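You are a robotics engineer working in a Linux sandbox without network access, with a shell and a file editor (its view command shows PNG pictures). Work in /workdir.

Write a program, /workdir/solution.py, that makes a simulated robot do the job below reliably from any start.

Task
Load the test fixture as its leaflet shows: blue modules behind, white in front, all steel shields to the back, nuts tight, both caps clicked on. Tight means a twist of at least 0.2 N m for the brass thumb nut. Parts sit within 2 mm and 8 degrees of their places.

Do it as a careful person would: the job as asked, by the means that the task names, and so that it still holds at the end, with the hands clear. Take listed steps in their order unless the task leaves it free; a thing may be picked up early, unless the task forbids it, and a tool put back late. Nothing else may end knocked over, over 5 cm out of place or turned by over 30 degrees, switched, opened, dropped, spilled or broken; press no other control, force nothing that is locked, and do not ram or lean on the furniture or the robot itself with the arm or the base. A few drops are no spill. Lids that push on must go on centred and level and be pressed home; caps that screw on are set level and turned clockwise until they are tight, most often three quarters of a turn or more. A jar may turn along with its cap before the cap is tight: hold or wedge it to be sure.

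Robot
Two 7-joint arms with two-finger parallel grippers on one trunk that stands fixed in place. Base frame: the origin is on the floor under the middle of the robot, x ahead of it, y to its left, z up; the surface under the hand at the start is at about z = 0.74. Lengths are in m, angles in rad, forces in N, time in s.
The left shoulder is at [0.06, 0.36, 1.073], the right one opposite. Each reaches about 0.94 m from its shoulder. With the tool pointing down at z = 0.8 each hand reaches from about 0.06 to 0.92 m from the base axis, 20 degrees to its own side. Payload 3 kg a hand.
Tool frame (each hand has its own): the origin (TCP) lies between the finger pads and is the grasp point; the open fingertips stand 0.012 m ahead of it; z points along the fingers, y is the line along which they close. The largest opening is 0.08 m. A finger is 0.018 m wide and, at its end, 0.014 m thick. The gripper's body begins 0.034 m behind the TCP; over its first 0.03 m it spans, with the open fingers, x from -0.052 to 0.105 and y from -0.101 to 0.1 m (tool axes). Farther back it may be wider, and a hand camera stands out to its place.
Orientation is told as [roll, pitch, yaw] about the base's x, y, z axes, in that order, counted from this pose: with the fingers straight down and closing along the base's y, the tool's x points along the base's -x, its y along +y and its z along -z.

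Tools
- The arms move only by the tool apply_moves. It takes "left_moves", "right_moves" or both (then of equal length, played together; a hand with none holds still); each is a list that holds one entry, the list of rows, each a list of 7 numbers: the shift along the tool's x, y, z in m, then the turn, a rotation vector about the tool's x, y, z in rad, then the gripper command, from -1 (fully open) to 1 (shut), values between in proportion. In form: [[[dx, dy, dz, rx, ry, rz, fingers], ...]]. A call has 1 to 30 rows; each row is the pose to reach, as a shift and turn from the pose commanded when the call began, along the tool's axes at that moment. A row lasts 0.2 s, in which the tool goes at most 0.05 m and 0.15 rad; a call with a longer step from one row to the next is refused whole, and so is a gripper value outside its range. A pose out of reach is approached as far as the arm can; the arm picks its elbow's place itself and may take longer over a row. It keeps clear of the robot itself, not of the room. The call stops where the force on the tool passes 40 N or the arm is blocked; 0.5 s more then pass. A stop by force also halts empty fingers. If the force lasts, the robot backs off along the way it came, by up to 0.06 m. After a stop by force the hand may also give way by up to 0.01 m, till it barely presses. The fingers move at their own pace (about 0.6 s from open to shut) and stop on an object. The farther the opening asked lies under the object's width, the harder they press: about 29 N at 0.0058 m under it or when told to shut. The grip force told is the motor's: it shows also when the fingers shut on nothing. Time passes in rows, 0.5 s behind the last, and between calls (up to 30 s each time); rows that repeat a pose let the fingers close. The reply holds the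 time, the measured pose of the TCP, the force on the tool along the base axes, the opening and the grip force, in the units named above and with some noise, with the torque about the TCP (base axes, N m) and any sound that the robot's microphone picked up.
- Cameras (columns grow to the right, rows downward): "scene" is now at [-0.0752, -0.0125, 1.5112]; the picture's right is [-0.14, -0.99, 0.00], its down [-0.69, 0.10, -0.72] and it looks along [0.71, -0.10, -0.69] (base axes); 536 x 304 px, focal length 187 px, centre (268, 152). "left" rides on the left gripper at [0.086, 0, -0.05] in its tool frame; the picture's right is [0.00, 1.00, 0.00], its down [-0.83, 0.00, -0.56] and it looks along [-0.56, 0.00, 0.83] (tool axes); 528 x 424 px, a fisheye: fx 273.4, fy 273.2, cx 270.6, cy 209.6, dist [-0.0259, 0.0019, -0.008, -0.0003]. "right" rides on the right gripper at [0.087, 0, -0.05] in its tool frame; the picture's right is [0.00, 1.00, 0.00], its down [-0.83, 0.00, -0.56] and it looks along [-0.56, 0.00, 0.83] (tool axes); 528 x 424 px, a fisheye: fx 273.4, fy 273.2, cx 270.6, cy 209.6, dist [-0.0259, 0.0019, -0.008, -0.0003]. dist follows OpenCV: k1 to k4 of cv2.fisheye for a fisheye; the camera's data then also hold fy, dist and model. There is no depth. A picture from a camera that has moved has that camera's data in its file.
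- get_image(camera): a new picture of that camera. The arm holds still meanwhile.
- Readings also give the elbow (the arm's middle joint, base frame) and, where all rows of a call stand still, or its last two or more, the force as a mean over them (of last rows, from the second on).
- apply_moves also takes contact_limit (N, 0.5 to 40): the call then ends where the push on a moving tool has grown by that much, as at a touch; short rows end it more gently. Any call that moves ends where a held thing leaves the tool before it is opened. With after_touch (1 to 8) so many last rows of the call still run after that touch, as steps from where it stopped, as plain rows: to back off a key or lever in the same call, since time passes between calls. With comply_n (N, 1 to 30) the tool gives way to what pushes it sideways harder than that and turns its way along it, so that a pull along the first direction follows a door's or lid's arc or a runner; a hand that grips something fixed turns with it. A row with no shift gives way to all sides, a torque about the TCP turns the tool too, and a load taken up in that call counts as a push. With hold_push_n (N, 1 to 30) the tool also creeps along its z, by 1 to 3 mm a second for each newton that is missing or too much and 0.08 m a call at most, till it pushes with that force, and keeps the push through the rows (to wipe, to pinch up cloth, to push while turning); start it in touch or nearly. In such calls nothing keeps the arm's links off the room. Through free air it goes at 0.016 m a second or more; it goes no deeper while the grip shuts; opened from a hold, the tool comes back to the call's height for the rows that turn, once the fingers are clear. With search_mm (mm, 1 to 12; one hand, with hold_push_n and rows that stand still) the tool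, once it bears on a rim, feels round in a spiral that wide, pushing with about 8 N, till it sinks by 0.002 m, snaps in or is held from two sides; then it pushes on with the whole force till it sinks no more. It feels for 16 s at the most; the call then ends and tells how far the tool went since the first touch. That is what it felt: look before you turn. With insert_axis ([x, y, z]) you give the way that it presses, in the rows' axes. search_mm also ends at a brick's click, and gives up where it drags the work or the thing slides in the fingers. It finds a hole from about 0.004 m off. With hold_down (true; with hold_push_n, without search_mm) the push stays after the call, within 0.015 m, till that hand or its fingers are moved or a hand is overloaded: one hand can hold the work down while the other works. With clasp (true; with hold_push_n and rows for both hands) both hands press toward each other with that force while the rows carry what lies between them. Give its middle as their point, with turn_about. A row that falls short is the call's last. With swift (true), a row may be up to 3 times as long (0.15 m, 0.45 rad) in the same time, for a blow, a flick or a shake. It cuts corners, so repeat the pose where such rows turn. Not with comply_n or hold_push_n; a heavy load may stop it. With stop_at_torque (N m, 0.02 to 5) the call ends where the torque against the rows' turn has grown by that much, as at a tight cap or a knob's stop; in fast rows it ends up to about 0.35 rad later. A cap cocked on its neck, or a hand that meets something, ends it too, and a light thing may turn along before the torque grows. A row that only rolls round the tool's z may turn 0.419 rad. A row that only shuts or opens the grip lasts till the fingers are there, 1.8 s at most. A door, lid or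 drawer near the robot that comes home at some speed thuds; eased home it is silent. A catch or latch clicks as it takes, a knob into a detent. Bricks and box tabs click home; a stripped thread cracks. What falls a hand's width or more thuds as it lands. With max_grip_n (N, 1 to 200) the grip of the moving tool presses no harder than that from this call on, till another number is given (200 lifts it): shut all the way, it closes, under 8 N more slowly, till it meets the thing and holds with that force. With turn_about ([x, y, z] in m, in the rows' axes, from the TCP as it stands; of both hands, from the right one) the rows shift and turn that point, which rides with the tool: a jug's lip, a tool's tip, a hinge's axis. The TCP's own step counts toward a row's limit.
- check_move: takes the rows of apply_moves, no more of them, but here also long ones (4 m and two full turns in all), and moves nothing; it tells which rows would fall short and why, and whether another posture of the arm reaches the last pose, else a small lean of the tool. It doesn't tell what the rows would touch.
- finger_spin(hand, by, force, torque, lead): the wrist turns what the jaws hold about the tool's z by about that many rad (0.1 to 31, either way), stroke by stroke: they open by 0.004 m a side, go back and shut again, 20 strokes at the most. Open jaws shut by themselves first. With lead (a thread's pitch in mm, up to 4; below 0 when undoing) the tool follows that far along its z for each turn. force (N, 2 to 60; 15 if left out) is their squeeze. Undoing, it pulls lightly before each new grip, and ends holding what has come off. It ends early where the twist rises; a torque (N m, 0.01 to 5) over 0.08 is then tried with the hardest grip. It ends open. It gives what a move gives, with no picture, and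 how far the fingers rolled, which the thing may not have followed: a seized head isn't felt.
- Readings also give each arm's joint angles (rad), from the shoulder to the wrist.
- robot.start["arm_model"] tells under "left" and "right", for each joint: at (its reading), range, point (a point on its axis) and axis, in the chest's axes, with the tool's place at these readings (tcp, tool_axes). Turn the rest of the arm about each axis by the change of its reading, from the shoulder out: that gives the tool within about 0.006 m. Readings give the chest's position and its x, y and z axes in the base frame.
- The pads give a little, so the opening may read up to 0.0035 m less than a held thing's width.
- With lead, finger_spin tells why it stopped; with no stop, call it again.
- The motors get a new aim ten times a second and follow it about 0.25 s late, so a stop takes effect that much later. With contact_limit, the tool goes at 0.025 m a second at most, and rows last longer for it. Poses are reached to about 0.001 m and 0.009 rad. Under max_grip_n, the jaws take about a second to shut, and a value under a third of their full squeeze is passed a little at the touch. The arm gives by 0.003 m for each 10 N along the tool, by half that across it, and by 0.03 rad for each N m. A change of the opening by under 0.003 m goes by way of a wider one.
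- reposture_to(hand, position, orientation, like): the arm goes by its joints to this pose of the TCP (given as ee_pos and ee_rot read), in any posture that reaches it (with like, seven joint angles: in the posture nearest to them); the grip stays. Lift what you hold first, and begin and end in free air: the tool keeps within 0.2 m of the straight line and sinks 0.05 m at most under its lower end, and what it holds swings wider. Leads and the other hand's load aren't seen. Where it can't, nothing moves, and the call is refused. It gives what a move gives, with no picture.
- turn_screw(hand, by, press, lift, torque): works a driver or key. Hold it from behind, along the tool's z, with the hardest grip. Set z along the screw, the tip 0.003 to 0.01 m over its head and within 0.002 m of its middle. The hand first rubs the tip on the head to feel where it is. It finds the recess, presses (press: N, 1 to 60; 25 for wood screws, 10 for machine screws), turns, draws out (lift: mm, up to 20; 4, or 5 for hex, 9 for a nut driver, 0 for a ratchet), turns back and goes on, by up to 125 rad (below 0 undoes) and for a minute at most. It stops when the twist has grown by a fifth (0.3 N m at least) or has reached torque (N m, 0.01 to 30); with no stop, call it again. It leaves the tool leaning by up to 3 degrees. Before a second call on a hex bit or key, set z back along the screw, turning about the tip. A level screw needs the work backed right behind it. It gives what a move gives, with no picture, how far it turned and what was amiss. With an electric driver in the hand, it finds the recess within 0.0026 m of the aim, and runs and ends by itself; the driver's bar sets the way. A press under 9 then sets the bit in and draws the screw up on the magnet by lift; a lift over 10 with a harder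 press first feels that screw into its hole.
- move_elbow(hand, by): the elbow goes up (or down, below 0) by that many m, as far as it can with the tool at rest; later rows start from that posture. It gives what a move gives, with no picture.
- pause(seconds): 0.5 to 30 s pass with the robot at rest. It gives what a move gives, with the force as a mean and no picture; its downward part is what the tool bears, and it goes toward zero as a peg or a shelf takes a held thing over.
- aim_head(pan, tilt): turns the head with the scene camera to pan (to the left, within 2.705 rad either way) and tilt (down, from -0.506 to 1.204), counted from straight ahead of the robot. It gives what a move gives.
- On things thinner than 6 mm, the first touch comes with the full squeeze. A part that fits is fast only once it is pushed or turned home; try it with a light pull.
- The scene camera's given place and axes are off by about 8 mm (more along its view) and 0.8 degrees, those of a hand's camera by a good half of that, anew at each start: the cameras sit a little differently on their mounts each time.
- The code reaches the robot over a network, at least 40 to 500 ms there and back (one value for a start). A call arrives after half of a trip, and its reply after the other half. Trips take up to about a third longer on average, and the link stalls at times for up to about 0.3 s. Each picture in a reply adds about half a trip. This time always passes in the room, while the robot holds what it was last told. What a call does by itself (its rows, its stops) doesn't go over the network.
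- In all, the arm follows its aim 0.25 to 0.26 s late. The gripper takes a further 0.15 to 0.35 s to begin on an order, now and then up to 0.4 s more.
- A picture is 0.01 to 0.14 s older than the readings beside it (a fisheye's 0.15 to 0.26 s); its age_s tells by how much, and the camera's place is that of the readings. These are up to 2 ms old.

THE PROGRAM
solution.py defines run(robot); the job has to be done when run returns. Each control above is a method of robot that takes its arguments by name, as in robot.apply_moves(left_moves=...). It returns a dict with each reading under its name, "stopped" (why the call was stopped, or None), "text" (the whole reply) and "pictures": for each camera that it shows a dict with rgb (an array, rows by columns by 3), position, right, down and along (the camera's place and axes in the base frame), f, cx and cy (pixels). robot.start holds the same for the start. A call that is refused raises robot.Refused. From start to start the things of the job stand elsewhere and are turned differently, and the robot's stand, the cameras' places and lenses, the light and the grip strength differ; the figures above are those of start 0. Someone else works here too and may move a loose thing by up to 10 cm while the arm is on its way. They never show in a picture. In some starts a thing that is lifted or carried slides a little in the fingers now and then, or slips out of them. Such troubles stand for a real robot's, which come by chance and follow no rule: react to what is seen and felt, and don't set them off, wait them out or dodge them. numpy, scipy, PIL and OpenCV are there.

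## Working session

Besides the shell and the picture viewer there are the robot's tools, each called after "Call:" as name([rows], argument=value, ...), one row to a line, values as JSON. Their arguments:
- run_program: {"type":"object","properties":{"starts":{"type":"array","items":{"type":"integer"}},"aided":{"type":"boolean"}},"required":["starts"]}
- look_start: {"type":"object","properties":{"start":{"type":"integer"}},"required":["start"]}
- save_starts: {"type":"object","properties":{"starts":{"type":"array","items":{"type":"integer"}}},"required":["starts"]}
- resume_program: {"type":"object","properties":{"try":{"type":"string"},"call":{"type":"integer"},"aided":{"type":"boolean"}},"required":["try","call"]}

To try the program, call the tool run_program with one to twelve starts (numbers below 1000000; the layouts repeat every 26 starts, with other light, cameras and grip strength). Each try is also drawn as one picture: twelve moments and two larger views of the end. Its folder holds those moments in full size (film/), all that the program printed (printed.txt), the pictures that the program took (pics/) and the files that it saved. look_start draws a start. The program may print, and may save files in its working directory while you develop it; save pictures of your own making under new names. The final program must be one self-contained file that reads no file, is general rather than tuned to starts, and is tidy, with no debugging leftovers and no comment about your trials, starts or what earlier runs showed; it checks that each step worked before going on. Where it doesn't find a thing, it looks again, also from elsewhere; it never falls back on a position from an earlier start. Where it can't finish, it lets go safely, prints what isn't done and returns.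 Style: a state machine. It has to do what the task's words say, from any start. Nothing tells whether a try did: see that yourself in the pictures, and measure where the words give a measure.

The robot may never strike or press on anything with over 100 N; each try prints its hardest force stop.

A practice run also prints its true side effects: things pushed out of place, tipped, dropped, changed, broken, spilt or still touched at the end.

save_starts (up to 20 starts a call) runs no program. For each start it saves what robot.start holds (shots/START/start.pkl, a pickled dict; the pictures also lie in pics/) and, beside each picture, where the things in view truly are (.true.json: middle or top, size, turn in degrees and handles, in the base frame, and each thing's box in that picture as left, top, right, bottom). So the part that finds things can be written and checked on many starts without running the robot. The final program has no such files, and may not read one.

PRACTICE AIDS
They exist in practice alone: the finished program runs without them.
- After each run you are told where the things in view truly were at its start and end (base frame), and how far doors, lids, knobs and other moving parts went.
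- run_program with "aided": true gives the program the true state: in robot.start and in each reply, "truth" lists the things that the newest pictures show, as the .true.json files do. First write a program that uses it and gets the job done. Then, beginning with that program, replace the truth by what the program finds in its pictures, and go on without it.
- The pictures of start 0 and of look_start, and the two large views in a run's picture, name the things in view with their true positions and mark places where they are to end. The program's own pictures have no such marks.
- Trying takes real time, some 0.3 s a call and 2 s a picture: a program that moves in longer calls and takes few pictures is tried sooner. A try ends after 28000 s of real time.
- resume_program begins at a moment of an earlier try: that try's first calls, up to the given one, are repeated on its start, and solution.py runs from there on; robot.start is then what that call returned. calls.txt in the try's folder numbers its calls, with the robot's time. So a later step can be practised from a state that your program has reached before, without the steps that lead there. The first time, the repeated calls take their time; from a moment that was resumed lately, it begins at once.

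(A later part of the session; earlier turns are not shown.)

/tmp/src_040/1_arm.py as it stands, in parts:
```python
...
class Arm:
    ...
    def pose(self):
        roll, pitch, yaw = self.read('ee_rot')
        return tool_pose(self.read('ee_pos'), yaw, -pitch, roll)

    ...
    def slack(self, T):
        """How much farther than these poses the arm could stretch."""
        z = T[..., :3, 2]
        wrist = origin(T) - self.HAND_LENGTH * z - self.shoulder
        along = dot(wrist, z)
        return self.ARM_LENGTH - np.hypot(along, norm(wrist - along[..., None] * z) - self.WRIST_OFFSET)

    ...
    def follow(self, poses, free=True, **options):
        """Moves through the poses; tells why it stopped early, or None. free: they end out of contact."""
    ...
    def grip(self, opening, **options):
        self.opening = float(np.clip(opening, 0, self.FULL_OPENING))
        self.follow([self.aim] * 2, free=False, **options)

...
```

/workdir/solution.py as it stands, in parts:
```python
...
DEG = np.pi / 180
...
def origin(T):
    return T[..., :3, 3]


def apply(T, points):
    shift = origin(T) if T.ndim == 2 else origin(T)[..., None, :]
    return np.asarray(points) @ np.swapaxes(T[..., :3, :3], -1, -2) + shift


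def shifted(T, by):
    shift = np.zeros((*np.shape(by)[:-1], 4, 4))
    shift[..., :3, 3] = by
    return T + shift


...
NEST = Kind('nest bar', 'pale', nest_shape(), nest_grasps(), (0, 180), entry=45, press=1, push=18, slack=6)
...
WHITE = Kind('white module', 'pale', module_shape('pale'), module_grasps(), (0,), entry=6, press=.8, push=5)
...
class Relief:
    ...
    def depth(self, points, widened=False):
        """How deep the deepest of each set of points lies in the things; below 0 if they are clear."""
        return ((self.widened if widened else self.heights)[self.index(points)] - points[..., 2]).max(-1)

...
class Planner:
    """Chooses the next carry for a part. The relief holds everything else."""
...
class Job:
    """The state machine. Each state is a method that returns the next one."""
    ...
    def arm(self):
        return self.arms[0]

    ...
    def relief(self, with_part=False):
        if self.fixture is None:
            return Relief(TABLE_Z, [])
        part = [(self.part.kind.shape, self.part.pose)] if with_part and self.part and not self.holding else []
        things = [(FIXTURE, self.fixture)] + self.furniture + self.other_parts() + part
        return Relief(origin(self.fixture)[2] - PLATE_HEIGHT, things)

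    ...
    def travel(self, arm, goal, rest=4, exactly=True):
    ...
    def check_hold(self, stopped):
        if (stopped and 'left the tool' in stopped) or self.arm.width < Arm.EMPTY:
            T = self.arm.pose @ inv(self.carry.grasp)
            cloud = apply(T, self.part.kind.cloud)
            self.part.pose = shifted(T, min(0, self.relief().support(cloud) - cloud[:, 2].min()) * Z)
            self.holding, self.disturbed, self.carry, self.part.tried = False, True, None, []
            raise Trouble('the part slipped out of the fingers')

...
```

```bash
cd /workdir; cat src/5_search.py
```

```text
# ------------------------------------------------------------------------------------------- finding things

SURE, LIKELY, POSSIBLE, FAINT = .62, .45, .36, .25      # resemblances


class Relief:
    """A map of how high some things, each a shape with its pose, stand over each place on the table."""
    CELL, CORNER = 2 * MM, np.array([.44, -.76])
    CELLS = grid(np.arange(340), np.arange(720)) * CELL + CORNER

    def __init__(self, table, things):
        self.table, self.heights = table, np.full(self.CELLS.shape[:2], table, np.float32)
        for shape, T in things:
            rows, columns = self.index(apply(T, fill_boxes(shape.boxes, 1.)))
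            area = np.s_[rows.min():rows.max() + 1, columns.min():columns.max() + 1]
            above = apply(inv(T), np.insert(self.CELLS[area], 2, 2., -1))
            tops = 2. - entry_into_boxes(above, -T[2, :3], shape.boxes[:, 0], shape.boxes[:, 1])
            self.heights[area] = np.maximum(self.heights[area], tops)
        self.widened = cv2.dilate(self.heights, cv2.getStructuringElement(cv2.MORPH_ELLIPSE, (9, 9)))

    @classmethod
    def index(cls, points):
        cells = ((points[..., :2] - cls.CORNER) / cls.CELL + .5).astype(int)
        return tuple(np.clip(cells[..., axis], 0, cls.CELLS.shape[axis] - 1) for axis in (0, 1))

    def depth(self, points, widened=False):
        """How deep the deepest of each set of points lies in the things; below 0 if they are clear."""
        return ((self.widened if widened else self.heights)[self.index(points)] - points[..., 2]).max(-1)

    def support(self, points):
        """The height of the surface that lies under most of each set of points."""
        return np.percentile(self.heights[self.index(points)], 45, axis=-1, method='lower')

    def admits(self, tools, openings):
        """In which of these poses the hand touches nothing."""
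        fingers, palm = apply(tools, fingers_at(openings)), apply(tools, PALM)
        return (self.depth(fingers) < -.4 * MM) & (self.depth(palm, True) < -2 * MM)


class Evidence:
    """Where some pictures show each colour, leaving out what known things cover."""

    def __init__(self, views, things):
        self.views, self.masks, self.layers = views, [view.uncovered(things) for view in views], {}

    def of(self, colour, points):
        if colour not in self.layers:
            maps = [likeness(colour, view.image * view.arm.balance) for view in self.views]
            self.layers[colour] = [np.dstack([shown * mask, mask]).astype(np.float32)
                                   for shown, mask in zip(maps, self.masks)]
        total = 0
        for view, layer in zip(self.views, self.layers[colour]):
            sight, pixels = view.eye - points, view.project(points).astype(np.float32)
            weight = (sight[..., 2] / 16) ** 2 / dot(sight, sight) ** 3
            total = total + cv2.remap(layer, pixels, None, cv2.INTER_LINEAR) * weight[..., None]
        return total[..., 0] / (total[..., 1] + .02)

    def score(self, signs, poses):
        return sum(weight * self.of(colour, apply(poses, points)).mean(-1) for colour, points, weight in signs)

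    def search(self, signs, places, yaws, motions, count):
        """Up to count poses near the places at which the signs show best, each with its score."""
        def best_apart(poses, count, extent):
            scores, kept = self.score(signs, poses), []
            while len(kept) < count and scores.max() > .1:
                kept.append((scores.max(), poses[scores.argmax()]))
                scores[(abs(apply(inv(kept[-1][1]), origin(poses)))[:, :2] < extent).all(1)] = 0
            return kept

        colour, points, _ = signs[0]
        extent = abs(points).max(0)[:2] + 4 * MM
        batches = np.array_split(places + points.mean(0) * Z, 4)
        shown = np.concatenate([self.of(colour, batch[None])[0] for batch in batches])
        places = RANDOM.permutation(places[shown > .5])[:3600 // len(yaws)]
        if not len(places):
            return []
        poses = shifted(turns(yaws), places[:, None]).reshape(-1, 4, 4)
        anchors = points[RANDOM.integers(len(points), size=len(poses))] * RANDOM.integers(2, size=(len(poses), 1))
        poses = poses @ pose(anchors * [-1, -1, 0])
        poses = np.array([T for _, T in best_apart(poses, 4 * count + 12, extent / 2)] or poses[:1])
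        for spread in (2, 2, 2, 1.5, 1, .7, .4, .2):
            sizes = np.linspace(0, spread, 30)[:, None]
            steps = sizes * RANDOM.normal(size=(len(poses), 30, motions.shape[1])) @ motions.T
            trials = poses[:, None] @ pose(steps[..., :3], steps[..., 3:])
            poses = trials[np.arange(len(poses)), self.score(signs, trials.reshape(-1, 4, 4)).reshape(-1, 30).argmax(1)]
        return best_apart(poses, count, extent)

    def find(self, signs, places, yaws, stride, least):
        """The pose of a single thing, or None if no search gives it the least score."""
        motions = freedom(stride, stride, yaw=yaws.step / 2)
        matches = [match for _ in range(2) for match in self.search(signs, places, yaws, motions, 2)]
        return max(matches + [(least, None)], key=first_item)[1]


def slab_signs(x0, x1, half, z):
    """The signs of a dark slab, in mm."""
    inside = grid(np.linspace(x0 + 4, x1 - 4, 7), np.linspace(4 - half, half - 4, 14), [z]).reshape(-1, 3) * MM
    return [('dark', inside, 1.), ('dark', np.r_[ring_around(inside, 10 * MM), ring_around(inside, 20 * MM)], -1.)]


def find_fixture(views):
    """The pose of the dark plate with a red and a yellow terminal."""
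    discs = [(colour, np.c_[circle(9, 0, side * TERMINAL_Y / MM)[::4], np.zeros(7)] * MM, .5)
             for colour, side in (('red', 1), ('yellow', -1))]
    places = np.insert(Relief.CELLS[::2, ::2].reshape(-1, 2), 2, TABLE_Z + PLATE_HEIGHT, 1)
    T = Evidence(views, []).find(discs + slab_signs(-20, 150, 150, 0), places, range(-40, 41, 4), 4, .85)
    if T is None:
        raise Trouble('the fixture is not in sight')
    return T


def find_furniture(views, fixture, inset):
    """The leaflet and the modules' tray, each as a shape with its pose, as far as they show."""
    places = np.insert(Relief.CELLS[::3, ::3][inset[::3, ::3] > 0], 2, origin(fixture)[2] - PLATE_HEIGHT, 1)
    foot = grid([2], np.linspace(-205, 205, 16), [5]).reshape(-1, 3) * MM
    rims = np.array([(x, side * y, 2.14 * x) for x in (8, 24) for y in (180, 194, 207) for side in (-1, 1)]) * MM
    signs = [('pale', foot, 1.), ('pale', foot * [-3, 1, 0], -1.),
             ('table', rims, -.5), ('table', rims * [1, 1.19, 1], .5)]
    leaflet = Evidence(views, [(FIXTURE, fixture)]).find(signs, places, range(-30, 31, 5), 12, .6)
    found = [] if leaflet is None else [(LEAFLET, leaflet)]
    signs = slab_signs(-56, 56, 114, 4)
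    tray = Evidence(views, [(FIXTURE, fixture)] + found).find(signs, places, range(0, 180, 15), 12, .6)
    if tray is not None:
        found.append((TRAY, fit(TRAY, tray, views, freedom(4, 4, yaw=2), [(FIXTURE, fixture)], span=20)))
    return found


def find_table(views):
    """For each cell of a relief, how far it lies inside the green table's edge."""
    shown = Evidence(views, []).of('table', np.insert(Relief.CELLS, 2, TABLE_Z, -1)) > .5
    labels, _ = ndimage.label(ndimage.binary_opening(shown, iterations=3))
    inside = np.zeros(labels.shape, np.uint8)
    if labels.any():
        cells = np.argwhere(labels == np.bincount(labels[labels > 0]).argmax())
        cv2.fillConvexPoly(inside, cv2.convexHull(cells[:, ::-1].astype(np.int32)), 1)
    return ndimage.distance_transform_edt(inside) * Relief.CELL


def lens_contrast(T, views, x, z):
    """How much darker than its surroundings a module is at a place, given in mm, where its lens might be."""
    rings = apply(T, np.array([np.c_[circle(radius, x), np.full(12, z)] for radius in (2, 4.6)]) * MM)
    lens, around = np.mean([np.median(view.sample(view.project(rings))[..., 2], 1) for view in views], 0)
    return np.clip(1 - lens / (around + 1), -.1, .4)


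def resemblance(kind, T, views, blockers):
    """From 0 to about 1, how well the pictures bear out that a part lies so."""
    match = edge_support(kind.shape, T, views, blockers) * (.3 + colour_support(kind.shape, T, views, blockers))
    if kind in (BLUE, WHITE) and tilt_of(T) < 45 * DEG:
        match += .3 * lens_contrast(T, views, LENS_X, 6.6) - .06
    elif kind in (BLUE, WHITE) and tilt_of(T) > 135 * DEG:
        match -= max(.15, *(lens_contrast(T, views, x, 0) for x in (LENS_X, -LENS_X))) - .15
    return match


def resting_pose(kind, T, views, relief, blockers):
    """The best pose near T in which the part rests squarely on what is under it."""
    rest, foot = kind.nearest_rest(T)
    T = flat_pose(origin(foot), relief.support(apply(T, kind.cloud)), foot) @ rest
    return fit(kind.shape, T, views, freedom(2, 2, yaw=kind.shows_yaw(rest) * (.7 if kind.is_bar else 6)), blockers)


def seated_pose(kind, goal, views, blockers):
    """How a part lies at its place, with its resemblance: raised or tilted only if the pictures clearly say so."""
    tilt = .7 if kind.is_bar else 4
    yaw = 0 if kind.is_round else tilt
    level = fit(kind.shape, goal, views, freedom(.6, .6, yaw=yaw / 3), blockers)
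    free = fit(kind.shape, goal, views, freedom(1.2, 1.2, 1.5, tilt, yaw), blockers)
    matches = [resemblance(kind, T, views, blockers) for T in (level, free)]
    return max(matches), free if matches[1] > matches[0] + .05 else level


def over_nests(points, things, margin=0.):
    """Which points lie over one of the nest bars among the things."""
    return np.any([(abs(apply(inv(T), points))[..., :2] < NEST.bounds[1, :2] + margin).all(-1) & (shape is NEST.shape)
                   for shape, T in things], 0)


def outline_contrast(kind, T, views, blockers):
    """From 0 to 1, how well the faintest stretch of the edge round a module's upper face shows."""
    rest, foot = kind.nearest_rest(T)
    rings = apply(foot, [kind.upper_rim(rest, gap) for gap in range(-2, 3)])
    steps = [np.ptp(np.log(view.sample(view.project(rings)).mean(-1) + 20), axis=0) / .15 for view in views]
    seen = np.array([in_sight(rings[2], view, blockers) for view in views])
    return np.percentile(((np.minimum(steps, 1) * seen).sum(0) + .008) / (seen.sum(0) + .01), 10)


def plausibility(kind, T, views, relief, blockers):
    """The resemblance, lessened if the part would be tipped over, tilted, afloat or sunk in what is under it."""
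    if any(shape is kind.shape and kind.coincides(T, U, .7) for shape, U in blockers):
        return 0.
    cloud = apply(T, kind.cloud)
    amiss = max(np.percentile(relief.heights[Relief.index(cloud)] - cloud[:, 2], 90), -relief.depth(cloud, True))
    tilted, tipped = abs(T[2, :3]).max() < 1 - 1e-9, tilt_of(T) > 60 * DEG
    oddness = np.clip(30 * (amiss - 2.5 * MM), 0, .2) + .07 * tilted + .06 * tipped
    if kind is WHITE and over_nests(origin(T), blockers, 8 * MM):      # a nest's own edges look much like a module's
        oddness += .75 * max(0, .87 - outline_contrast(kind, T, views, blockers))
    return resemblance(kind, T, views, blockers) - oddness


def candidates(kind, views, places, known, count, fallen):
    """Where such parts may lie: each a rough pose, the side that is down and whether it may be tilted."""
    evidence = Evidence(views, [(shape, T) for shape, T in known if shape is not NEST.shape])
    searches = [(Evidence(views, known) if kind.colour == 'pale' else evidence, kind.signs, places, count + 1)]
    if kind is WHITE and fallen and over_nests(places, known).sum() > 9:
        searches.append((evidence, kind.outline_signs, places[over_nests(places, known)], count + 4))
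    for rest, loose in itertools.product(kind.rests if fallen else kind.rests[:1], (0, 1) if fallen else (0,)):
        turnable = kind.shows_yaw(rest)
        yaws = range(0, 180, 4 if kind.is_bar else 30) if turnable else [0]
        strides = (3, 14, 10 * loose, 3 * loose, 1.5) if kind.is_bar else (3, 3, 3 * loose, 0, 15 * turnable)
        for evidence, signs, area, most in searches:
            yield from ((T, rest, loose) for _, T in evidence.search(signs(rest), area, yaws, freedom(*strides), most))


def find_parts(kind, views, places, relief, known, count=1, fallen=False):
    """The best sightings of such parts at the places, each a plausibility and a pose. fallen: also tilted or tipped."""
    places, sightings = np.c_[places, relief.heights[Relief.index(places)]], []
    for T, rest, loose in candidates(kind, views, places, known, count, fallen):
        near = sorted(views, key=lambda view: norm(view.eye - origin(T)) + ~view.sees(origin(T)))[:4]
        blockers = [(shape, U) for shape, U in known if norm(origin(U) - origin(T)) < .2]
        tilt, yaw = (1.5, .75) if kind.is_bar else (15, 15 * kind.shows_yaw(rest))
        motions = freedom(2.5, 2.5, 2 * loose, tilt * loose, yaw)
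        sided = yaw and not (kind.is_bar and abs(rest[2, 2]) > .5)
        for turn in turns(range(0, 360, 180 if kind.is_bar else 45 if kind.is_round else 90) if sided else [0]):
            poses = [fit(kind.shape, T @ turn @ rest, near, motions, blockers, span=16)]
            if loose:
                poses.append(resting_pose(kind, poses[0], near, relief, blockers))
            sightings += [(plausibility(kind, U, near, relief, blockers), U) for U in poses]
    return distinct(kind, sightings, places)[:count]


def distinct(kind, sightings, places):
    """The sightings that lie at the places and apart from better ones, the best first."""
    kept = []
    for match, T in sorted(sightings, key=first_item, reverse=True):
        at_places = (norm(places[:, :2] - apply(T, kind.middle)[:2]) < 6 * MM).any()
        if at_places and not any(kind.coincides(T, U, 1.5) for _, U in kept):
            kept.append((match, T))
    return kept


def free_pose(kind, T, views, blockers):
    """The pose round T that the pictures bear out best, at whatever height and tilt."""
    motions = freedom(2, 2, 2, 1, 1) * [1, 1, 1, 1, 4, 1] if kind.is_bar else freedom(1, 1, 1, 4, 4)
    best = resemblance(kind, T, views, blockers), T
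    for reach in (3, 3, 3, 2, 2, 2, 1, 1, .5):
        own_axes = np.kron(np.eye(2), best[1][:3, :3])
        T = fit(kind.shape, best[1], views, own_axes @ motions * reach, blockers, span=8 + 8 * reach)
        best = max(best, (resemblance(kind, T, views, blockers), T), key=first_item)
    return best[1]


def find_again(kind, believed, views, places, relief, known):
    """The best sighting of a part that should lie at or near a pose. The search widens as long as it is unsure."""
    def rated(T):
        return plausibility(kind, T, views, relief, known), T

    def best():
        return (distinct(kind, sightings, places) + [(0., believed)])[0]

    places = places[norm(places - origin(believed)[:2]) < (.2 if kind.is_bar else .11)]
    sightings = [rated(resting_pose(kind, believed, views, relief, known))]
    if best()[0] < SURE:
        sightings += find_parts(kind, views, places, relief, known)
    for _ in range(2):
        if best()[0] < SURE:
            fallen = find_parts(kind, views, places, relief, known, 2, fallen=True)
            sightings += fallen + [rated(free_pose(kind, T, views, known)) for _, T in fallen + [(0., believed)]]
            sightings += [rated(free_pose(kind, T, views, known)) for T in best()[1] @ kind.mistakes]
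            sightings.append(rated(resting_pose(kind, best()[1], views, relief, known)))
    return best()


def hanging_pose(kind, T, tool, views):
    """The pose of a held bar, which may have sunk or swung about the fingers. Its roll is left as it is."""
    lever, across = origin(T) - origin(tool), T[:3, 0]
    for shift, droop, span in ((2.5, 2.5, 36), (1, .4, 10)):
        swings = [np.r_[np.cross(axis, lever), axis] * angle * DEG for axis, angle in ((across, droop), (Z, .5))]
        T = fit(kind.shape, T, views, np.column_stack([freedom(shift, shift, shift), *swings]), span=span)
    return T


def slide_between(before, after, kind, held, things):
    """By how many pixels a held part has moved from one picture of its own hand to another, as far as that shows."""
    T = before.tool @ held
    things = [(shape, U) for shape, U in things if shape.hides(U, before.eye, apply(T, kind.cloud)).any()]
    mask = before.uncovered(things) - before.uncovered(things + [(kind.shape, T)])
    rows, columns = np.nonzero(cv2.erode(mask, np.ones((5, 5))))
    if len(rows) < 200:
        return 0.
    slopes = []
    for view in (before, after):
        light = np.log(view.image + 20)
        slope = np.dstack([ndimage.gaussian_filter(light, (1, 1, 0), order) for order in ((0, 1, 0), (1, 0, 0))])
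        slopes.append(slope / (norm(slope)[..., None] + .04))
    shifts = grid(*[np.arange(-20, 21)] * 2).reshape(-1, 2)
    pattern, padded = slopes[0][rows, columns], np.pad(slopes[1], ((20, 20), (20, 20), (0, 0)))
    misfits = [((padded[rows + down + 20, columns + right + 20] - pattern) ** 2).sum() for down, right in shifts]
    return norm(shifts[np.argmin(misfits)])
```

```bash
cd /workdir; cat > tools/whites.py <<'EOF'

# ---- practice: nests and two white modules; a forced tug; the modules are let fall on the nest
_steps = leaflet_steps
def leaflet_steps():
    P = _steps(); keep = ['back nest bar', 'front nest bar', 'no. 2 white module', 'no. 4 white module']
    for p in P:
        if p.name not in keep: p.done = True; p.fast = False
    return P
_transport, _choose, _run2, _plan, _shove = Job.transport, Job.choose, run, Job.plan, Planner.shove
def choose(j):
    j.reviewed = True; return _choose(j)
def plan(j):
    if j.place.name == 'front nest bar' and not getattr(j.place, 'tugged', 0):
        j.place.tugged = 1; print('FORCED TUG'); return j.shove
    return _plan(j)
def shove(p):
    return None if p.kind is NEST else _shove(p)
def transport(j):
    if j.place.kind is not WHITE or getattr(j.place, 'dropped', 0) or not j.carry.final: return _transport(j)
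    j.place.dropped = 1; kind = j.part.kind
    over = shifted(j.carry.target @ j.carry.grasp, (kind.entry + .012) * Z + [RND.uniform(-.008, .008), RND.uniform(-.03, .03), 0])
    j.travel(j.arm, over, rest=1); tip = RND.random() < .7
    if tip:
        T = shifted(j.arm.aim, .012 * Z); U = T @ pose(turn=Y * RND.choice([-50, 50]) * DEG) @ pose(turn=Z * RND.uniform(-30, 30) * DEG)
        if j.arm.slack(U) > 0 and j.relief().depth(apply(U, PALM), True) < -.01: j.arm.follow([T, U, U])
        else: tip = False; j.arm.follow([T, T @ pose(turn=Z * RND.uniform(-40, 40) * DEG)])
    j.arm.opening = j.carry.opening; j.arm.follow([j.arm.aim] * 3); j.arm.grip(0)
    print('DROP', j.place.name, 'tip' * tip, origin(j.arm.pose) * 1e3)
    j.check_hold('left the tool')
Job.transport, Job.choose, Job.plan, Planner.shove = transport, choose, plan, shove
def run(robot):
    global RND
    RND = np.random.default_rng(int(abs(sum(robot.start['pictures']['scene']['position'])) * 1e5))
    _run2(robot)
EOF
sh tools/mk.sh && cat tools/whites.py >> solution.py && python3 -c "import solution; print('ok')"; sed -n 1,60p tools/mock.py | cut -c1-200; sed -n '/def follow/,/def grip/p' src/1_arm.py
```

```text
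ok
# ideal robot, blind: exercises the control flow
import pickle,glob,os,sys,random
src=open('/workdir/solution.py').read(); exec(compile(src,'solution.py','exec'))
f=open('/workdir/runs/025_start2/replies.pkl','rb'); R=[pickle.load(f) for _ in range(4)]; PIC=[r for n,k,r in R if n=='get_image'][0]['pictures']; PIC=list(PIC.values())[0]
f=open('/workdir/runs/025_start2/states.pkl','rb'); S=[pickle.load(f) for _ in range(4)][-1][2]; INSET=np.load('/workdir/runs/025_start2/inset.npy').astype(float)
P=float(sys.argv[1]) if sys.argv[1:] else 0
class Robot:
    class Refused(Exception): pass
    def __init__(s): s.start=dict(R[0][2]); s.r=dict(s.start); s.r.pop('pictures'); s.T={k:Arm(Link(s),k).pose for k in('left','right')}
    def get_image(s,camera): return {'pictures':{camera:PIC},'truth':[{'name':'x','centre':[0,0,0]}]}
    def reposture_to(s,hand,position,orientation,like):
        s.T[hand]=tool_pose(np.array(position)); r=s.r=dict(s.r); r[hand+'_ee_pos']=position; r[hand+'_ee_rot']=orientation; r['stopped']=None; return r
    def apply_moves(s,**kw):
        k='left' if 'left_moves' in kw else 'right'; rows=np.array(kw[k+'_moves'][0]); d=np.diff(np.r_[np.zeros((1,7)),rows],axis=0); assert norm(d[:,:3]).max()<.05
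        T=s.T[k]=s.T[k]@pose(rows[-1,:3],rows[-1,3:6]); r=s.r=dict(s.r); r[k+'_ee_pos']=origin(T); r[k+'_ee_rot']=Rotation.from_matrix(T[:3,:3]@np.diag([-1,1,-1])).as_euler('xyz')
        r['time_s']+=len(rows)*.2+.8; r[k+'_width']=(1-rows[-1,6])*.04 if rows[-1,6]<1 else J.carry.width if J.carry else .025; r['stopped']=None; r['heard']=None; r[k+'_wrist_torque']=[0,0,.4]
        if 'stop_at_torque' in kw and random.random()<.4: r['stopped']='the torque grew'
        if 'contact_limit' in kw and random.random()<P: r['stopped']="row's line"; s.T[k]=shifted(T,.004*Z); r[k+'_ee_pos']=origin(s.T[k])
        if J.holding and random.random()<P/10: r['stopped']='left the tool'
        return r
def locate(j):
    global J; J=j
    j.fixture=S['fixture']; j.furniture=[(LEAFLET if l else TRAY,T) for l,T in S['fur']]; j.parts=[Part(_K[k],T) for k,T in S['loose']]; j.inset=INSET; j.calibrated=True; return j.choose
Job.locate=locate
fit=lambda shape,T,*a,**k:T
resemblance=lambda *a: .9 if random.random()>P else .3
slide_between=lambda *a:0.
find_again=lambda kind,T,*a:(.7 if random.random()>P else .5,T)
Job.survey=lambda j:(setattr(j,'disturbed',False),j.choose)[1]
_pk=type('p',(),{'dump':staticmethod(lambda *a:0),'dumps':staticmethod(lambda *a:b'')})
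os.makedirs('/tmp/mock',exist_ok=True); os.chdir('/tmp/mock'); run(Robot())
    def follow(self, poses, free=True, **options):
        """Moves through the poses; tells why it stopped early, or None. free: they end out of contact."""
        if self.stops != self.link.stops:
            self.doubt = self.doubt + self.SCATTER
        steps = [self.aim]
        for T in poses:
            last, motion = steps[-1], motion_between(steps[-1], T)
            count = int(max(norm(motion[:3]) / .047, norm(motion[3:]) / .142) / (3 if 'swift' in options else 1)) + 1
            steps += [nudged(last, motion * (i + 1) / count) for i in range(count)]
        for first in range(1, len(steps), 30):
            batch = steps[first:first + 30]
            fingers = 1 - 2 * self.opening / self.FULL_OPENING
            rows = [[*motion_between(np.eye(4), inv(self.aim) @ T).tolist(), fingers] for T in batch]
            stopped = self.link.call('apply_moves', **{f'{self.side}_moves': [rows]}, **options)['stopped']
            self.reckon(batch[-1], stopped)
            if stopped:
                return stopped
        return self.take_bearings() if free else None

    def reckon(self, goal, stopped):
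        """Keeps track of the commanded pose and its covariance. A stop may reset the command of either hand."""
        lever = np.eye(6)
        lever[:3, 3:] = np.cross(origin(goal) - origin(self.aim), np.eye(3))
        self.aim, self.doubt = goal, lever @ self.doubt @ lever.T + .003 * self.SCATTER
        if stopped and "row's line" in stopped:
            self.aim = shifted(goal, origin(self.pose) - origin(goal))
            self.doubt[:3, :3] += np.eye(3) * MM ** 2
        elif stopped:
            self.aim, self.doubt = self.pose, self.SCATTER
        self.stops = self.link.stops

    def take_bearings(self):
        """Corrects the reckoned command by the pose reached in free air; tells if that is far off."""
        error, spread = motion_between(self.aim, self.pose), self.doubt + self.SCATTER
        if error @ inv(spread) @ error > 10 ** 2:
            self.aim, self.doubt = self.pose, 4 * self.SCATTER
            return self.FELL_SHORT
        gain = self.doubt @ inv(spread)
        self.aim, self.doubt = nudged(self.aim, gain @ error), self.doubt - gain @ self.doubt
        return None

    def move(self, goal, step=.04, rest=0, **options):
        return self.follow(self.way(self.aim, goal, step) + [goal] * rest, **options)

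    def unwind(self):
        """Goes home by the joints, if it can, into the posture with the elbow on top. It has to be high in free air."""
        swing = -float(heading_of(origin(self.home) - self.shoulder))
        with contextlib.suppress(self.link.robot.Refused):
            reply = self.link.call('reposture_to', hand=self.side, position=origin(self.home).tolist(),
                                   orientation=[0., 0., 0.], like=[swing, .5, 0., 1.6, 0., 1., swing])
            self.aim, self.doubt = self.pose if reply['stopped'] else self.home, self.SCATTER

    def grip(self, opening, **options):
```

Call:
run_program(starts=[76,77,78,79,80,81], aided=true)

```text
start 76: the program ran to its end; ended at 1708 s after 551 calls; force stops 0; side effects: none; picture: runs/042_start76/film.png
truly, at the start (base frame, m): nest bar middle [0.91, -0.403, 0.749], turned -77.0 degrees; contact bar middle [0.735, -0.362, 0.746], turned -99.0 degrees; blue sensor module middle [0.825, 0.345, 0.748], turned -83.0 degrees; blue sensor module middle [0.83, 0.304, 0.748], turned -83.0 degrees; blue sensor module middle [0.835, 0.263, 0.748], turned -83.0 degrees; blue sensor module middle [0.84, 0.223, 0.748], turned -83.0 degrees; blue sensor module middle [0.845, 0.182, 0.748], turned -83.0 degrees; nest bar middle [0.816, -0.401, 0.749], turned -86.0 degrees; contact bar middle [0.652, -0.359, 0.746], turned -80.0 degrees; white sensor module middle [0.773, 0.338, 0.748], turned 97.0 degrees; white sensor module middle [0.778, 0.298, 0.748], turned 97.0 degrees; white sensor module middle [0.784, 0.257, 0.748], turned 97.0 degrees; white sensor module middle [0.789, 0.216, 0.748], turned 97.0 degrees; white sensor module middle [0.794, 0.176, 0.748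], turned 97.0 degrees; brass thumb nut middle [0.598, 0.329, 0.747], turned -73.0 degrees; brass thumb nut middle [0.604, 0.276, 0.747], turned -91.0 degrees
truly, at the end (base frame, m): nest bar middle [0.777, -0.05, 0.763], turned -90.0 degrees; contact bar middle [0.735, -0.362, 0.746], turned -99.0 degrees; blue sensor module middle [0.84, 0.223, 0.748], turned -83.0 degrees; blue sensor module middle [0.845, 0.182, 0.748], turned -83.0 degrees; nest bar middle [0.849, -0.05, 0.763], turned -90.0 degrees; contact bar middle [0.652, -0.359, 0.746], turned -80.0 degrees; white sensor module middle [0.784, 0.257, 0.748], turned 97.0 degrees; white sensor module middle [0.777, -0.013, 0.766], turned -90.0 degrees; white sensor module middle [0.778, -0.089, 0.766], turned -90.0 degrees; brass thumb nut middle [0.65, 0.222, 0.747], turned -56.0 degrees; brass thumb nut middle [0.612, 0.03, 0.747], turned -66.0 degrees; red coding cap middle [0.689, -0.179, 0.752], turned -127.0 degrees; yellow coding cap middle [0.596, -0.087, 0.752], turned -83.0 degrees; blue t-shirt middle [0.655, 0.754, 0.755], its own corners (two of the hem, then the upper outer ends) [[0.939, 0.835, 0.742], [0.948, 0.795, 0.755], [0.602, 0.93, 0.752], [0.598, 0.928, 0.741]], the middle of its top edge [0.499, 0.774, 0.752], 31% lying open; flat module tray middle [0.809, 0.26, 0.743], turned -83.0 degrees

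start 77: the program ran to its end; ended at 963 s after 359 calls; force stops 0; side effects: none; picture: runs/042_start77/film.png
truly, at the start (base frame, m): nest bar middle [0.934, -0.378, 0.749], turned -105.0 degrees; contact bar middle [0.731, -0.375, 0.746], turned -92.0 degrees; blue sensor module middle [0.83, 0.367, 0.748], turned -78.0 degrees; blue sensor module middle [0.838, 0.326, 0.748], turned -78.0 degrees; blue sensor module middle [0.846, 0.286, 0.748], turned -78.0 degrees; blue sensor module middle [0.854, 0.246, 0.748], turned -78.0 degrees; blue sensor module middle [0.863, 0.206, 0.748], turned -78.0 degrees; nest bar middle [0.785, -0.36, 0.749], turned -89.0 degrees; contact bar middle [0.652, -0.315, 0.746], turned -83.0 degrees; white sensor module middle [0.779, 0.356, 0.748], turned 102.0 degrees; white sensor module middle [0.787, 0.316, 0.748], turned 102.0 degrees; white sensor module middle [0.795, 0.276, 0.748], turned 102.0 degrees; white sensor module middle [0.803, 0.236, 0.748], turned 102.0 degrees; white sensor module middle [0.812, 0.196, 0.748], turned 102.0 degrees; brass thumb nut middle [0.608, 0.213, 0.747], turned -76.0 degrees; brass thumb nut middle [0.669, 0.262, 0.747], turned -98.0 degrees
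truly, at the end (base frame, m): nest bar middle [0.778, -0.051, 0.763], turned -90.0 degrees; contact bar middle [0.731, -0.375, 0.746], turned -92.0 degrees; blue sensor module middle [0.863, 0.206, 0.748], turned -78.0 degrees; nest bar middle [0.85, -0.051, 0.763], turned -90.0 degrees; contact bar middle [0.652, -0.315, 0.746], turned -83.0 degrees; white sensor module middle [0.778, -0.013, 0.766], turned -90.0 degrees; white sensor module middle [0.778, -0.089, 0.766], turned -90.0 degrees; red coding cap middle [0.671, -0.149, 0.752], turned -78.0 degrees; blue t-shirt middle [0.655, 0.754, 0.755], its own corners (two of the hem, then the upper outer ends) [[0.939, 0.835, 0.742], [0.948, 0.795, 0.755], [0.602, 0.93, 0.752], [0.598, 0.928, 0.741]], the middle of its top edge [0.499, 0.774, 0.752], 31% lying open; flat module tray middle [0.821, 0.281, 0.743], turned -78.0 degrees

start 78: the program ran to its end; ended at 1194 s after 390 calls; force stops 0; side effects: none; picture: runs/042_start78/film.png
truly, at the start (base frame, m): nest bar middle [0.898, -0.29, 0.749], turned -91.0 degrees; contact bar middle [0.727, -0.381, 0.746], turned -93.0 degrees; blue sensor module middle [0.861, 0.316, 0.748], turned -99.0 degrees; blue sensor module middle [0.854, 0.275, 0.748], turned -99.0 degrees; blue sensor module middle [0.847, 0.235, 0.748], turned -99.0 degrees; blue sensor module middle [0.84, 0.194, 0.748], turned -99.0 degrees; blue sensor module middle [0.834, 0.154, 0.748], turned -99.0 degrees; nest bar middle [0.81, -0.394, 0.749], turned -100.0 degrees; contact bar middle [0.638, -0.344, 0.746], turned -96.0 degrees; white sensor module middle [0.809, 0.324, 0.748], turned 81.0 degrees; white sensor module middle [0.803, 0.284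, 0.748], turned 81.0 degrees; white sensor module middle [0.796, 0.243, 0.748], turned 81.0 degrees; white sensor module middle [0.789, 0.203, 0.748], turned 81.0 degrees; white sensor module middle [0.782, 0.162, 0.748], turned 81.0 degrees; brass thumb nut middle [0.618, 0.29, 0.747], turned -90.0 degrees; brass thumb nut middle [0.592, 0.151, 0.747], turned -123.0 degrees
truly, at the end (base frame, m): nest bar middle [0.849, -0.05, 0.763], turned -90.0 degrees; contact bar middle [0.726, -0.381, 0.746], turned -94.0 degrees; blue sensor module middle [0.847, 0.235, 0.748], turned -99.0 degrees; blue sensor module middle [0.84, 0.194, 0.748], turned -99.0 degrees; blue sensor module middle [0.834, 0.154, 0.748], turned -99.0 degrees; nest bar middle [0.778, -0.051, 0.763], turned -90.0 degrees; contact bar middle [0.638, -0.344, 0.746], turned -96.0 degrees; white sensor module middle [0.777, -0.013, 0.766], turned -90.0 degrees; white sensor module middle [0.778, -0.089, 0.766], turned -90.0 degrees; yellow coding cap middle [0.632, -0.125, 0.752], turned -120.0 degrees; blue t-shirt middle [0.655, 0.754, 0.755], its own corners (two of the hem, then the upper outer ends) [[0.94, 0.835, 0.742], [0.948, 0.794, 0.755], [0.603, 0.929, 0.752], [0.598, 0.928, 0.741]], the middle of its top edge [0.499, 0.774, 0.752], 31% lying open; flat module tray middle [0.821, 0.239, 0.743], turned -99.0 degrees

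start 79: the program ran to its end; ended at 1026 s after 335 calls; force stops 0; side effects: none; picture: runs/042_start79/film.png
truly, at the start (base frame, m): nest bar middle [0.901, -0.251, 0.749], turned -91.0 degrees; contact bar middle [0.744, -0.383, 0.746], turned -98.0 degrees; blue sensor module middle [0.841, 0.377, 0.748], turned -96.0 degrees; blue sensor module middle [0.836, 0.337, 0.748], turned -96.0 degrees; blue sensor module middle [0.832, 0.296, 0.748], turned -96.0 degrees; blue sensor module middle [0.828, 0.255, 0.748], turned -96.0 degrees; blue sensor module middle [0.824, 0.214, 0.748], turned -96.0 degrees; nest bar middle [0.828, -0.371, 0.749], turned -93.0 degrees; contact bar middle [0.677, -0.282, 0.746], turned -93.0 degrees; white sensor module middle [0.789, 0.383, 0.748], turned 84.0 degrees; white sensor module middle [0.785, 0.342, 0.748], turned 84.0 degrees; white sensor module middle [0.781, 0.301, 0.748], turned 84.0 degrees; white sensor module middle [0.776, 0.26, 0.748], turned 84.0 degrees; white sensor module middle [0.772, 0.22, 0.748], turned 84.0 degrees; brass thumb nut middle [0.592, 0.275, 0.747], turned -94.0 degrees; brass thumb nut middle [0.656, 0.147, 0.747], turned -55.0 degrees
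truly, at the end (base frame, m): nest bar middle [0.849, -0.051, 0.763], turned -90.0 degrees; contact bar middle [0.744, -0.383, 0.746], turned -98.0 degrees; nest bar middle [0.778, -0.05, 0.763], turned -90.0 degrees; contact bar middle [0.677, -0.282, 0.746], turned -93.0 degrees; white sensor module middle [0.778, -0.012, 0.766], turned -90.0 degrees; white sensor module middle [0.778, -0.088, 0.766], turned -90.0 degrees; brass thumb nut middle [0.656, 0.147, 0.747], turned -55.0 degrees; brass thumb nut middle [0.745, 0.147, 0.747], turned -111.0 degrees; red coding cap middle [0.689, -0.089, 0.752], turned -91.0 degrees; yellow coding cap middle [0.652, -0.031, 0.752], turned -125.0 degrees; blue t-shirt middle [0.655, 0.754, 0.755], its own corners (two of the hem, then the upper outer ends) [[0.939, 0.835, 0.742], [0.948, 0.795, 0.755], [0.602, 0.93, 0.752], [0.598, 0.928, 0.741]], the middle of its top edge [0.499, 0.774, 0.752], 31% lying open; flat module tray middle [0.806, 0.299, 0.743], turned -96.0 degrees

start 80: the program ran to its end; ended at 1175 s after 354 calls; force stops 0; side effects: none; picture: runs/042_start80/film.png
truly, at the start (base frame, m): nest bar middle [0.913, -0.402, 0.749], turned -84.0 degrees; contact bar middle [0.628, -0.356, 0.746], turned -94.0 degrees; blue sensor module middle [0.839, 0.367, 0.748], turned -95.0 degrees; blue sensor module middle [0.835, 0.326, 0.748], turned -95.0 degrees; blue sensor module middle [0.831, 0.285, 0.748], turned -95.0 degrees; blue sensor module middle [0.827, 0.244, 0.748], turned -95.0 degrees; blue sensor module middle [0.823, 0.203, 0.748], turned -95.0 degrees; nest bar middle [0.802, -0.36, 0.749], turned -84.0 degrees; contact bar middle [0.698, -0.337, 0.746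], turned -89.0 degrees; white sensor module middle [0.787, 0.372, 0.748], turned 85.0 degrees; white sensor module middle [0.783, 0.331, 0.748], turned 85.0 degrees; white sensor module middle [0.779, 0.29, 0.748], turned 85.0 degrees; white sensor module middle [0.775, 0.249, 0.748], turned 85.0 degrees; white sensor module middle [0.771, 0.208, 0.748], turned 85.0 degrees; brass thumb nut middle [0.587, 0.236, 0.747], turned -86.0 degrees; brass thumb nut middle [0.651, 0.23, 0.747], turned -114.0 degrees
truly, at the end (base frame, m): nest bar middle [0.778, -0.05, 0.763], turned 90.0 degrees; contact bar middle [0.628, -0.356, 0.746], turned -94.0 degrees; blue sensor module middle [0.839, 0.367, 0.748], turned -95.0 degrees; blue sensor module middle [0.835, 0.326, 0.748], turned -95.0 degrees; blue sensor module middle [0.831, 0.285, 0.748], turned -95.0 degrees; blue sensor module middle [0.827, 0.244, 0.748], turned -95.0 degrees; blue sensor module middle [0.823, 0.203, 0.748], turned -95.0 degrees; nest bar middle [0.849, -0.05, 0.763], turned -90.0 degrees; contact bar middle [0.698, -0.337, 0.746], turned -89.0 degrees; white sensor module middle [0.787, 0.372, 0.748], turned 85.0 degrees; white sensor module middle [0.783, 0.331, 0.748], turned 85.0 degrees; white sensor module middle [0.779, 0.29, 0.748], turned 85.0 degrees; white sensor module middle [0.778, -0.012, 0.766], turned -90.0 degrees; white sensor module middle [0.777, -0.089, 0.766], turned -90.0 degrees; brass thumb nut middle [0.587, 0.236, 0.747], turned -86.0 degrees; brass thumb nut middle [0.651, 0.23, 0.747], turned -114.0 degrees

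start 81: the program ran to its end; ended at 1849 s after 657 calls; force stops 0; side effects: none; picture: runs/042_start81/film.png
truly, at the start (base frame, m): nest bar middle [0.897, -0.356, 0.749], turned -83.0 degrees; contact bar middle [0.742, -0.394, 0.746], turned -95.0 degrees; blue sensor module middle [0.814, 0.301, 0.748], turned -88.0 degrees; blue sensor module middle [0.815, 0.26, 0.748], turned -88.0 degrees; blue sensor module middle [0.816, 0.219, 0.748], turned -88.0 degrees; blue sensor module middle [0.817, 0.178, 0.748], turned -88.0 degrees; blue sensor module middle [0.818, 0.137, 0.748], turned -88.0 degrees; nest bar middle [0.813, -0.336, 0.749], turned -96.0 degrees; contact bar middle [0.588, -0.34, 0.746], turned -93.0 degrees; white sensor module middle [0.762, 0.299, 0.748], turned 92.0 degrees; white sensor module middle [0.763, 0.258, 0.748], turned 92.0 degrees; white sensor module middle [0.764, 0.217, 0.748], turned 92.0 degrees; white sensor module middle [0.765, 0.176, 0.748], turned 92.0 degrees; white sensor module middle [0.766, 0.135, 0.748], turned 92.0 degrees; brass thumb nut middle [0.595, 0.315, 0.747], turned -54.0 degrees; brass thumb nut middle [0.69, 0.311, 0.747], turned -105.0 degrees
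truly, at the end (base frame, m): nest bar middle [0.776, -0.05, 0.763], turned -90.0 degrees; contact bar middle [0.742, -0.394, 0.746], turned -95.0 degrees; blue sensor module middle [0.818, 0.137, 0.748], turned -88.0 degrees; nest bar middle [0.85, -0.05, 0.763], turned -90.0 degrees; contact bar middle [0.588, -0.34, 0.746], turned -93.0 degrees; white sensor module middle [0.776, -0.012, 0.766], turned -90.0 degrees; white sensor module middle [0.776, -0.087, 0.766], turned -90.0 degrees; white sensor module middle [0.798, -0.07, 0.766], turned -77.0 degrees; red coding cap middle [0.753, -0.215, 0.752], turned -66.0 degrees; yellow coding cap middle [0.622, -0.009, 0.752], turned -66.0 degrees; blue t-shirt middle [0.655, 0.754, 0.755], its own corners (two of the hem, then the upper outer ends) [[0.94, 0.835, 0.742], [0.948, 0.794, 0.755], [0.603, 0.929, 0.752], [0.598, 0.928, 0.741]], the middle of its top edge [0.499, 0.774, 0.752], 31% lying open
```

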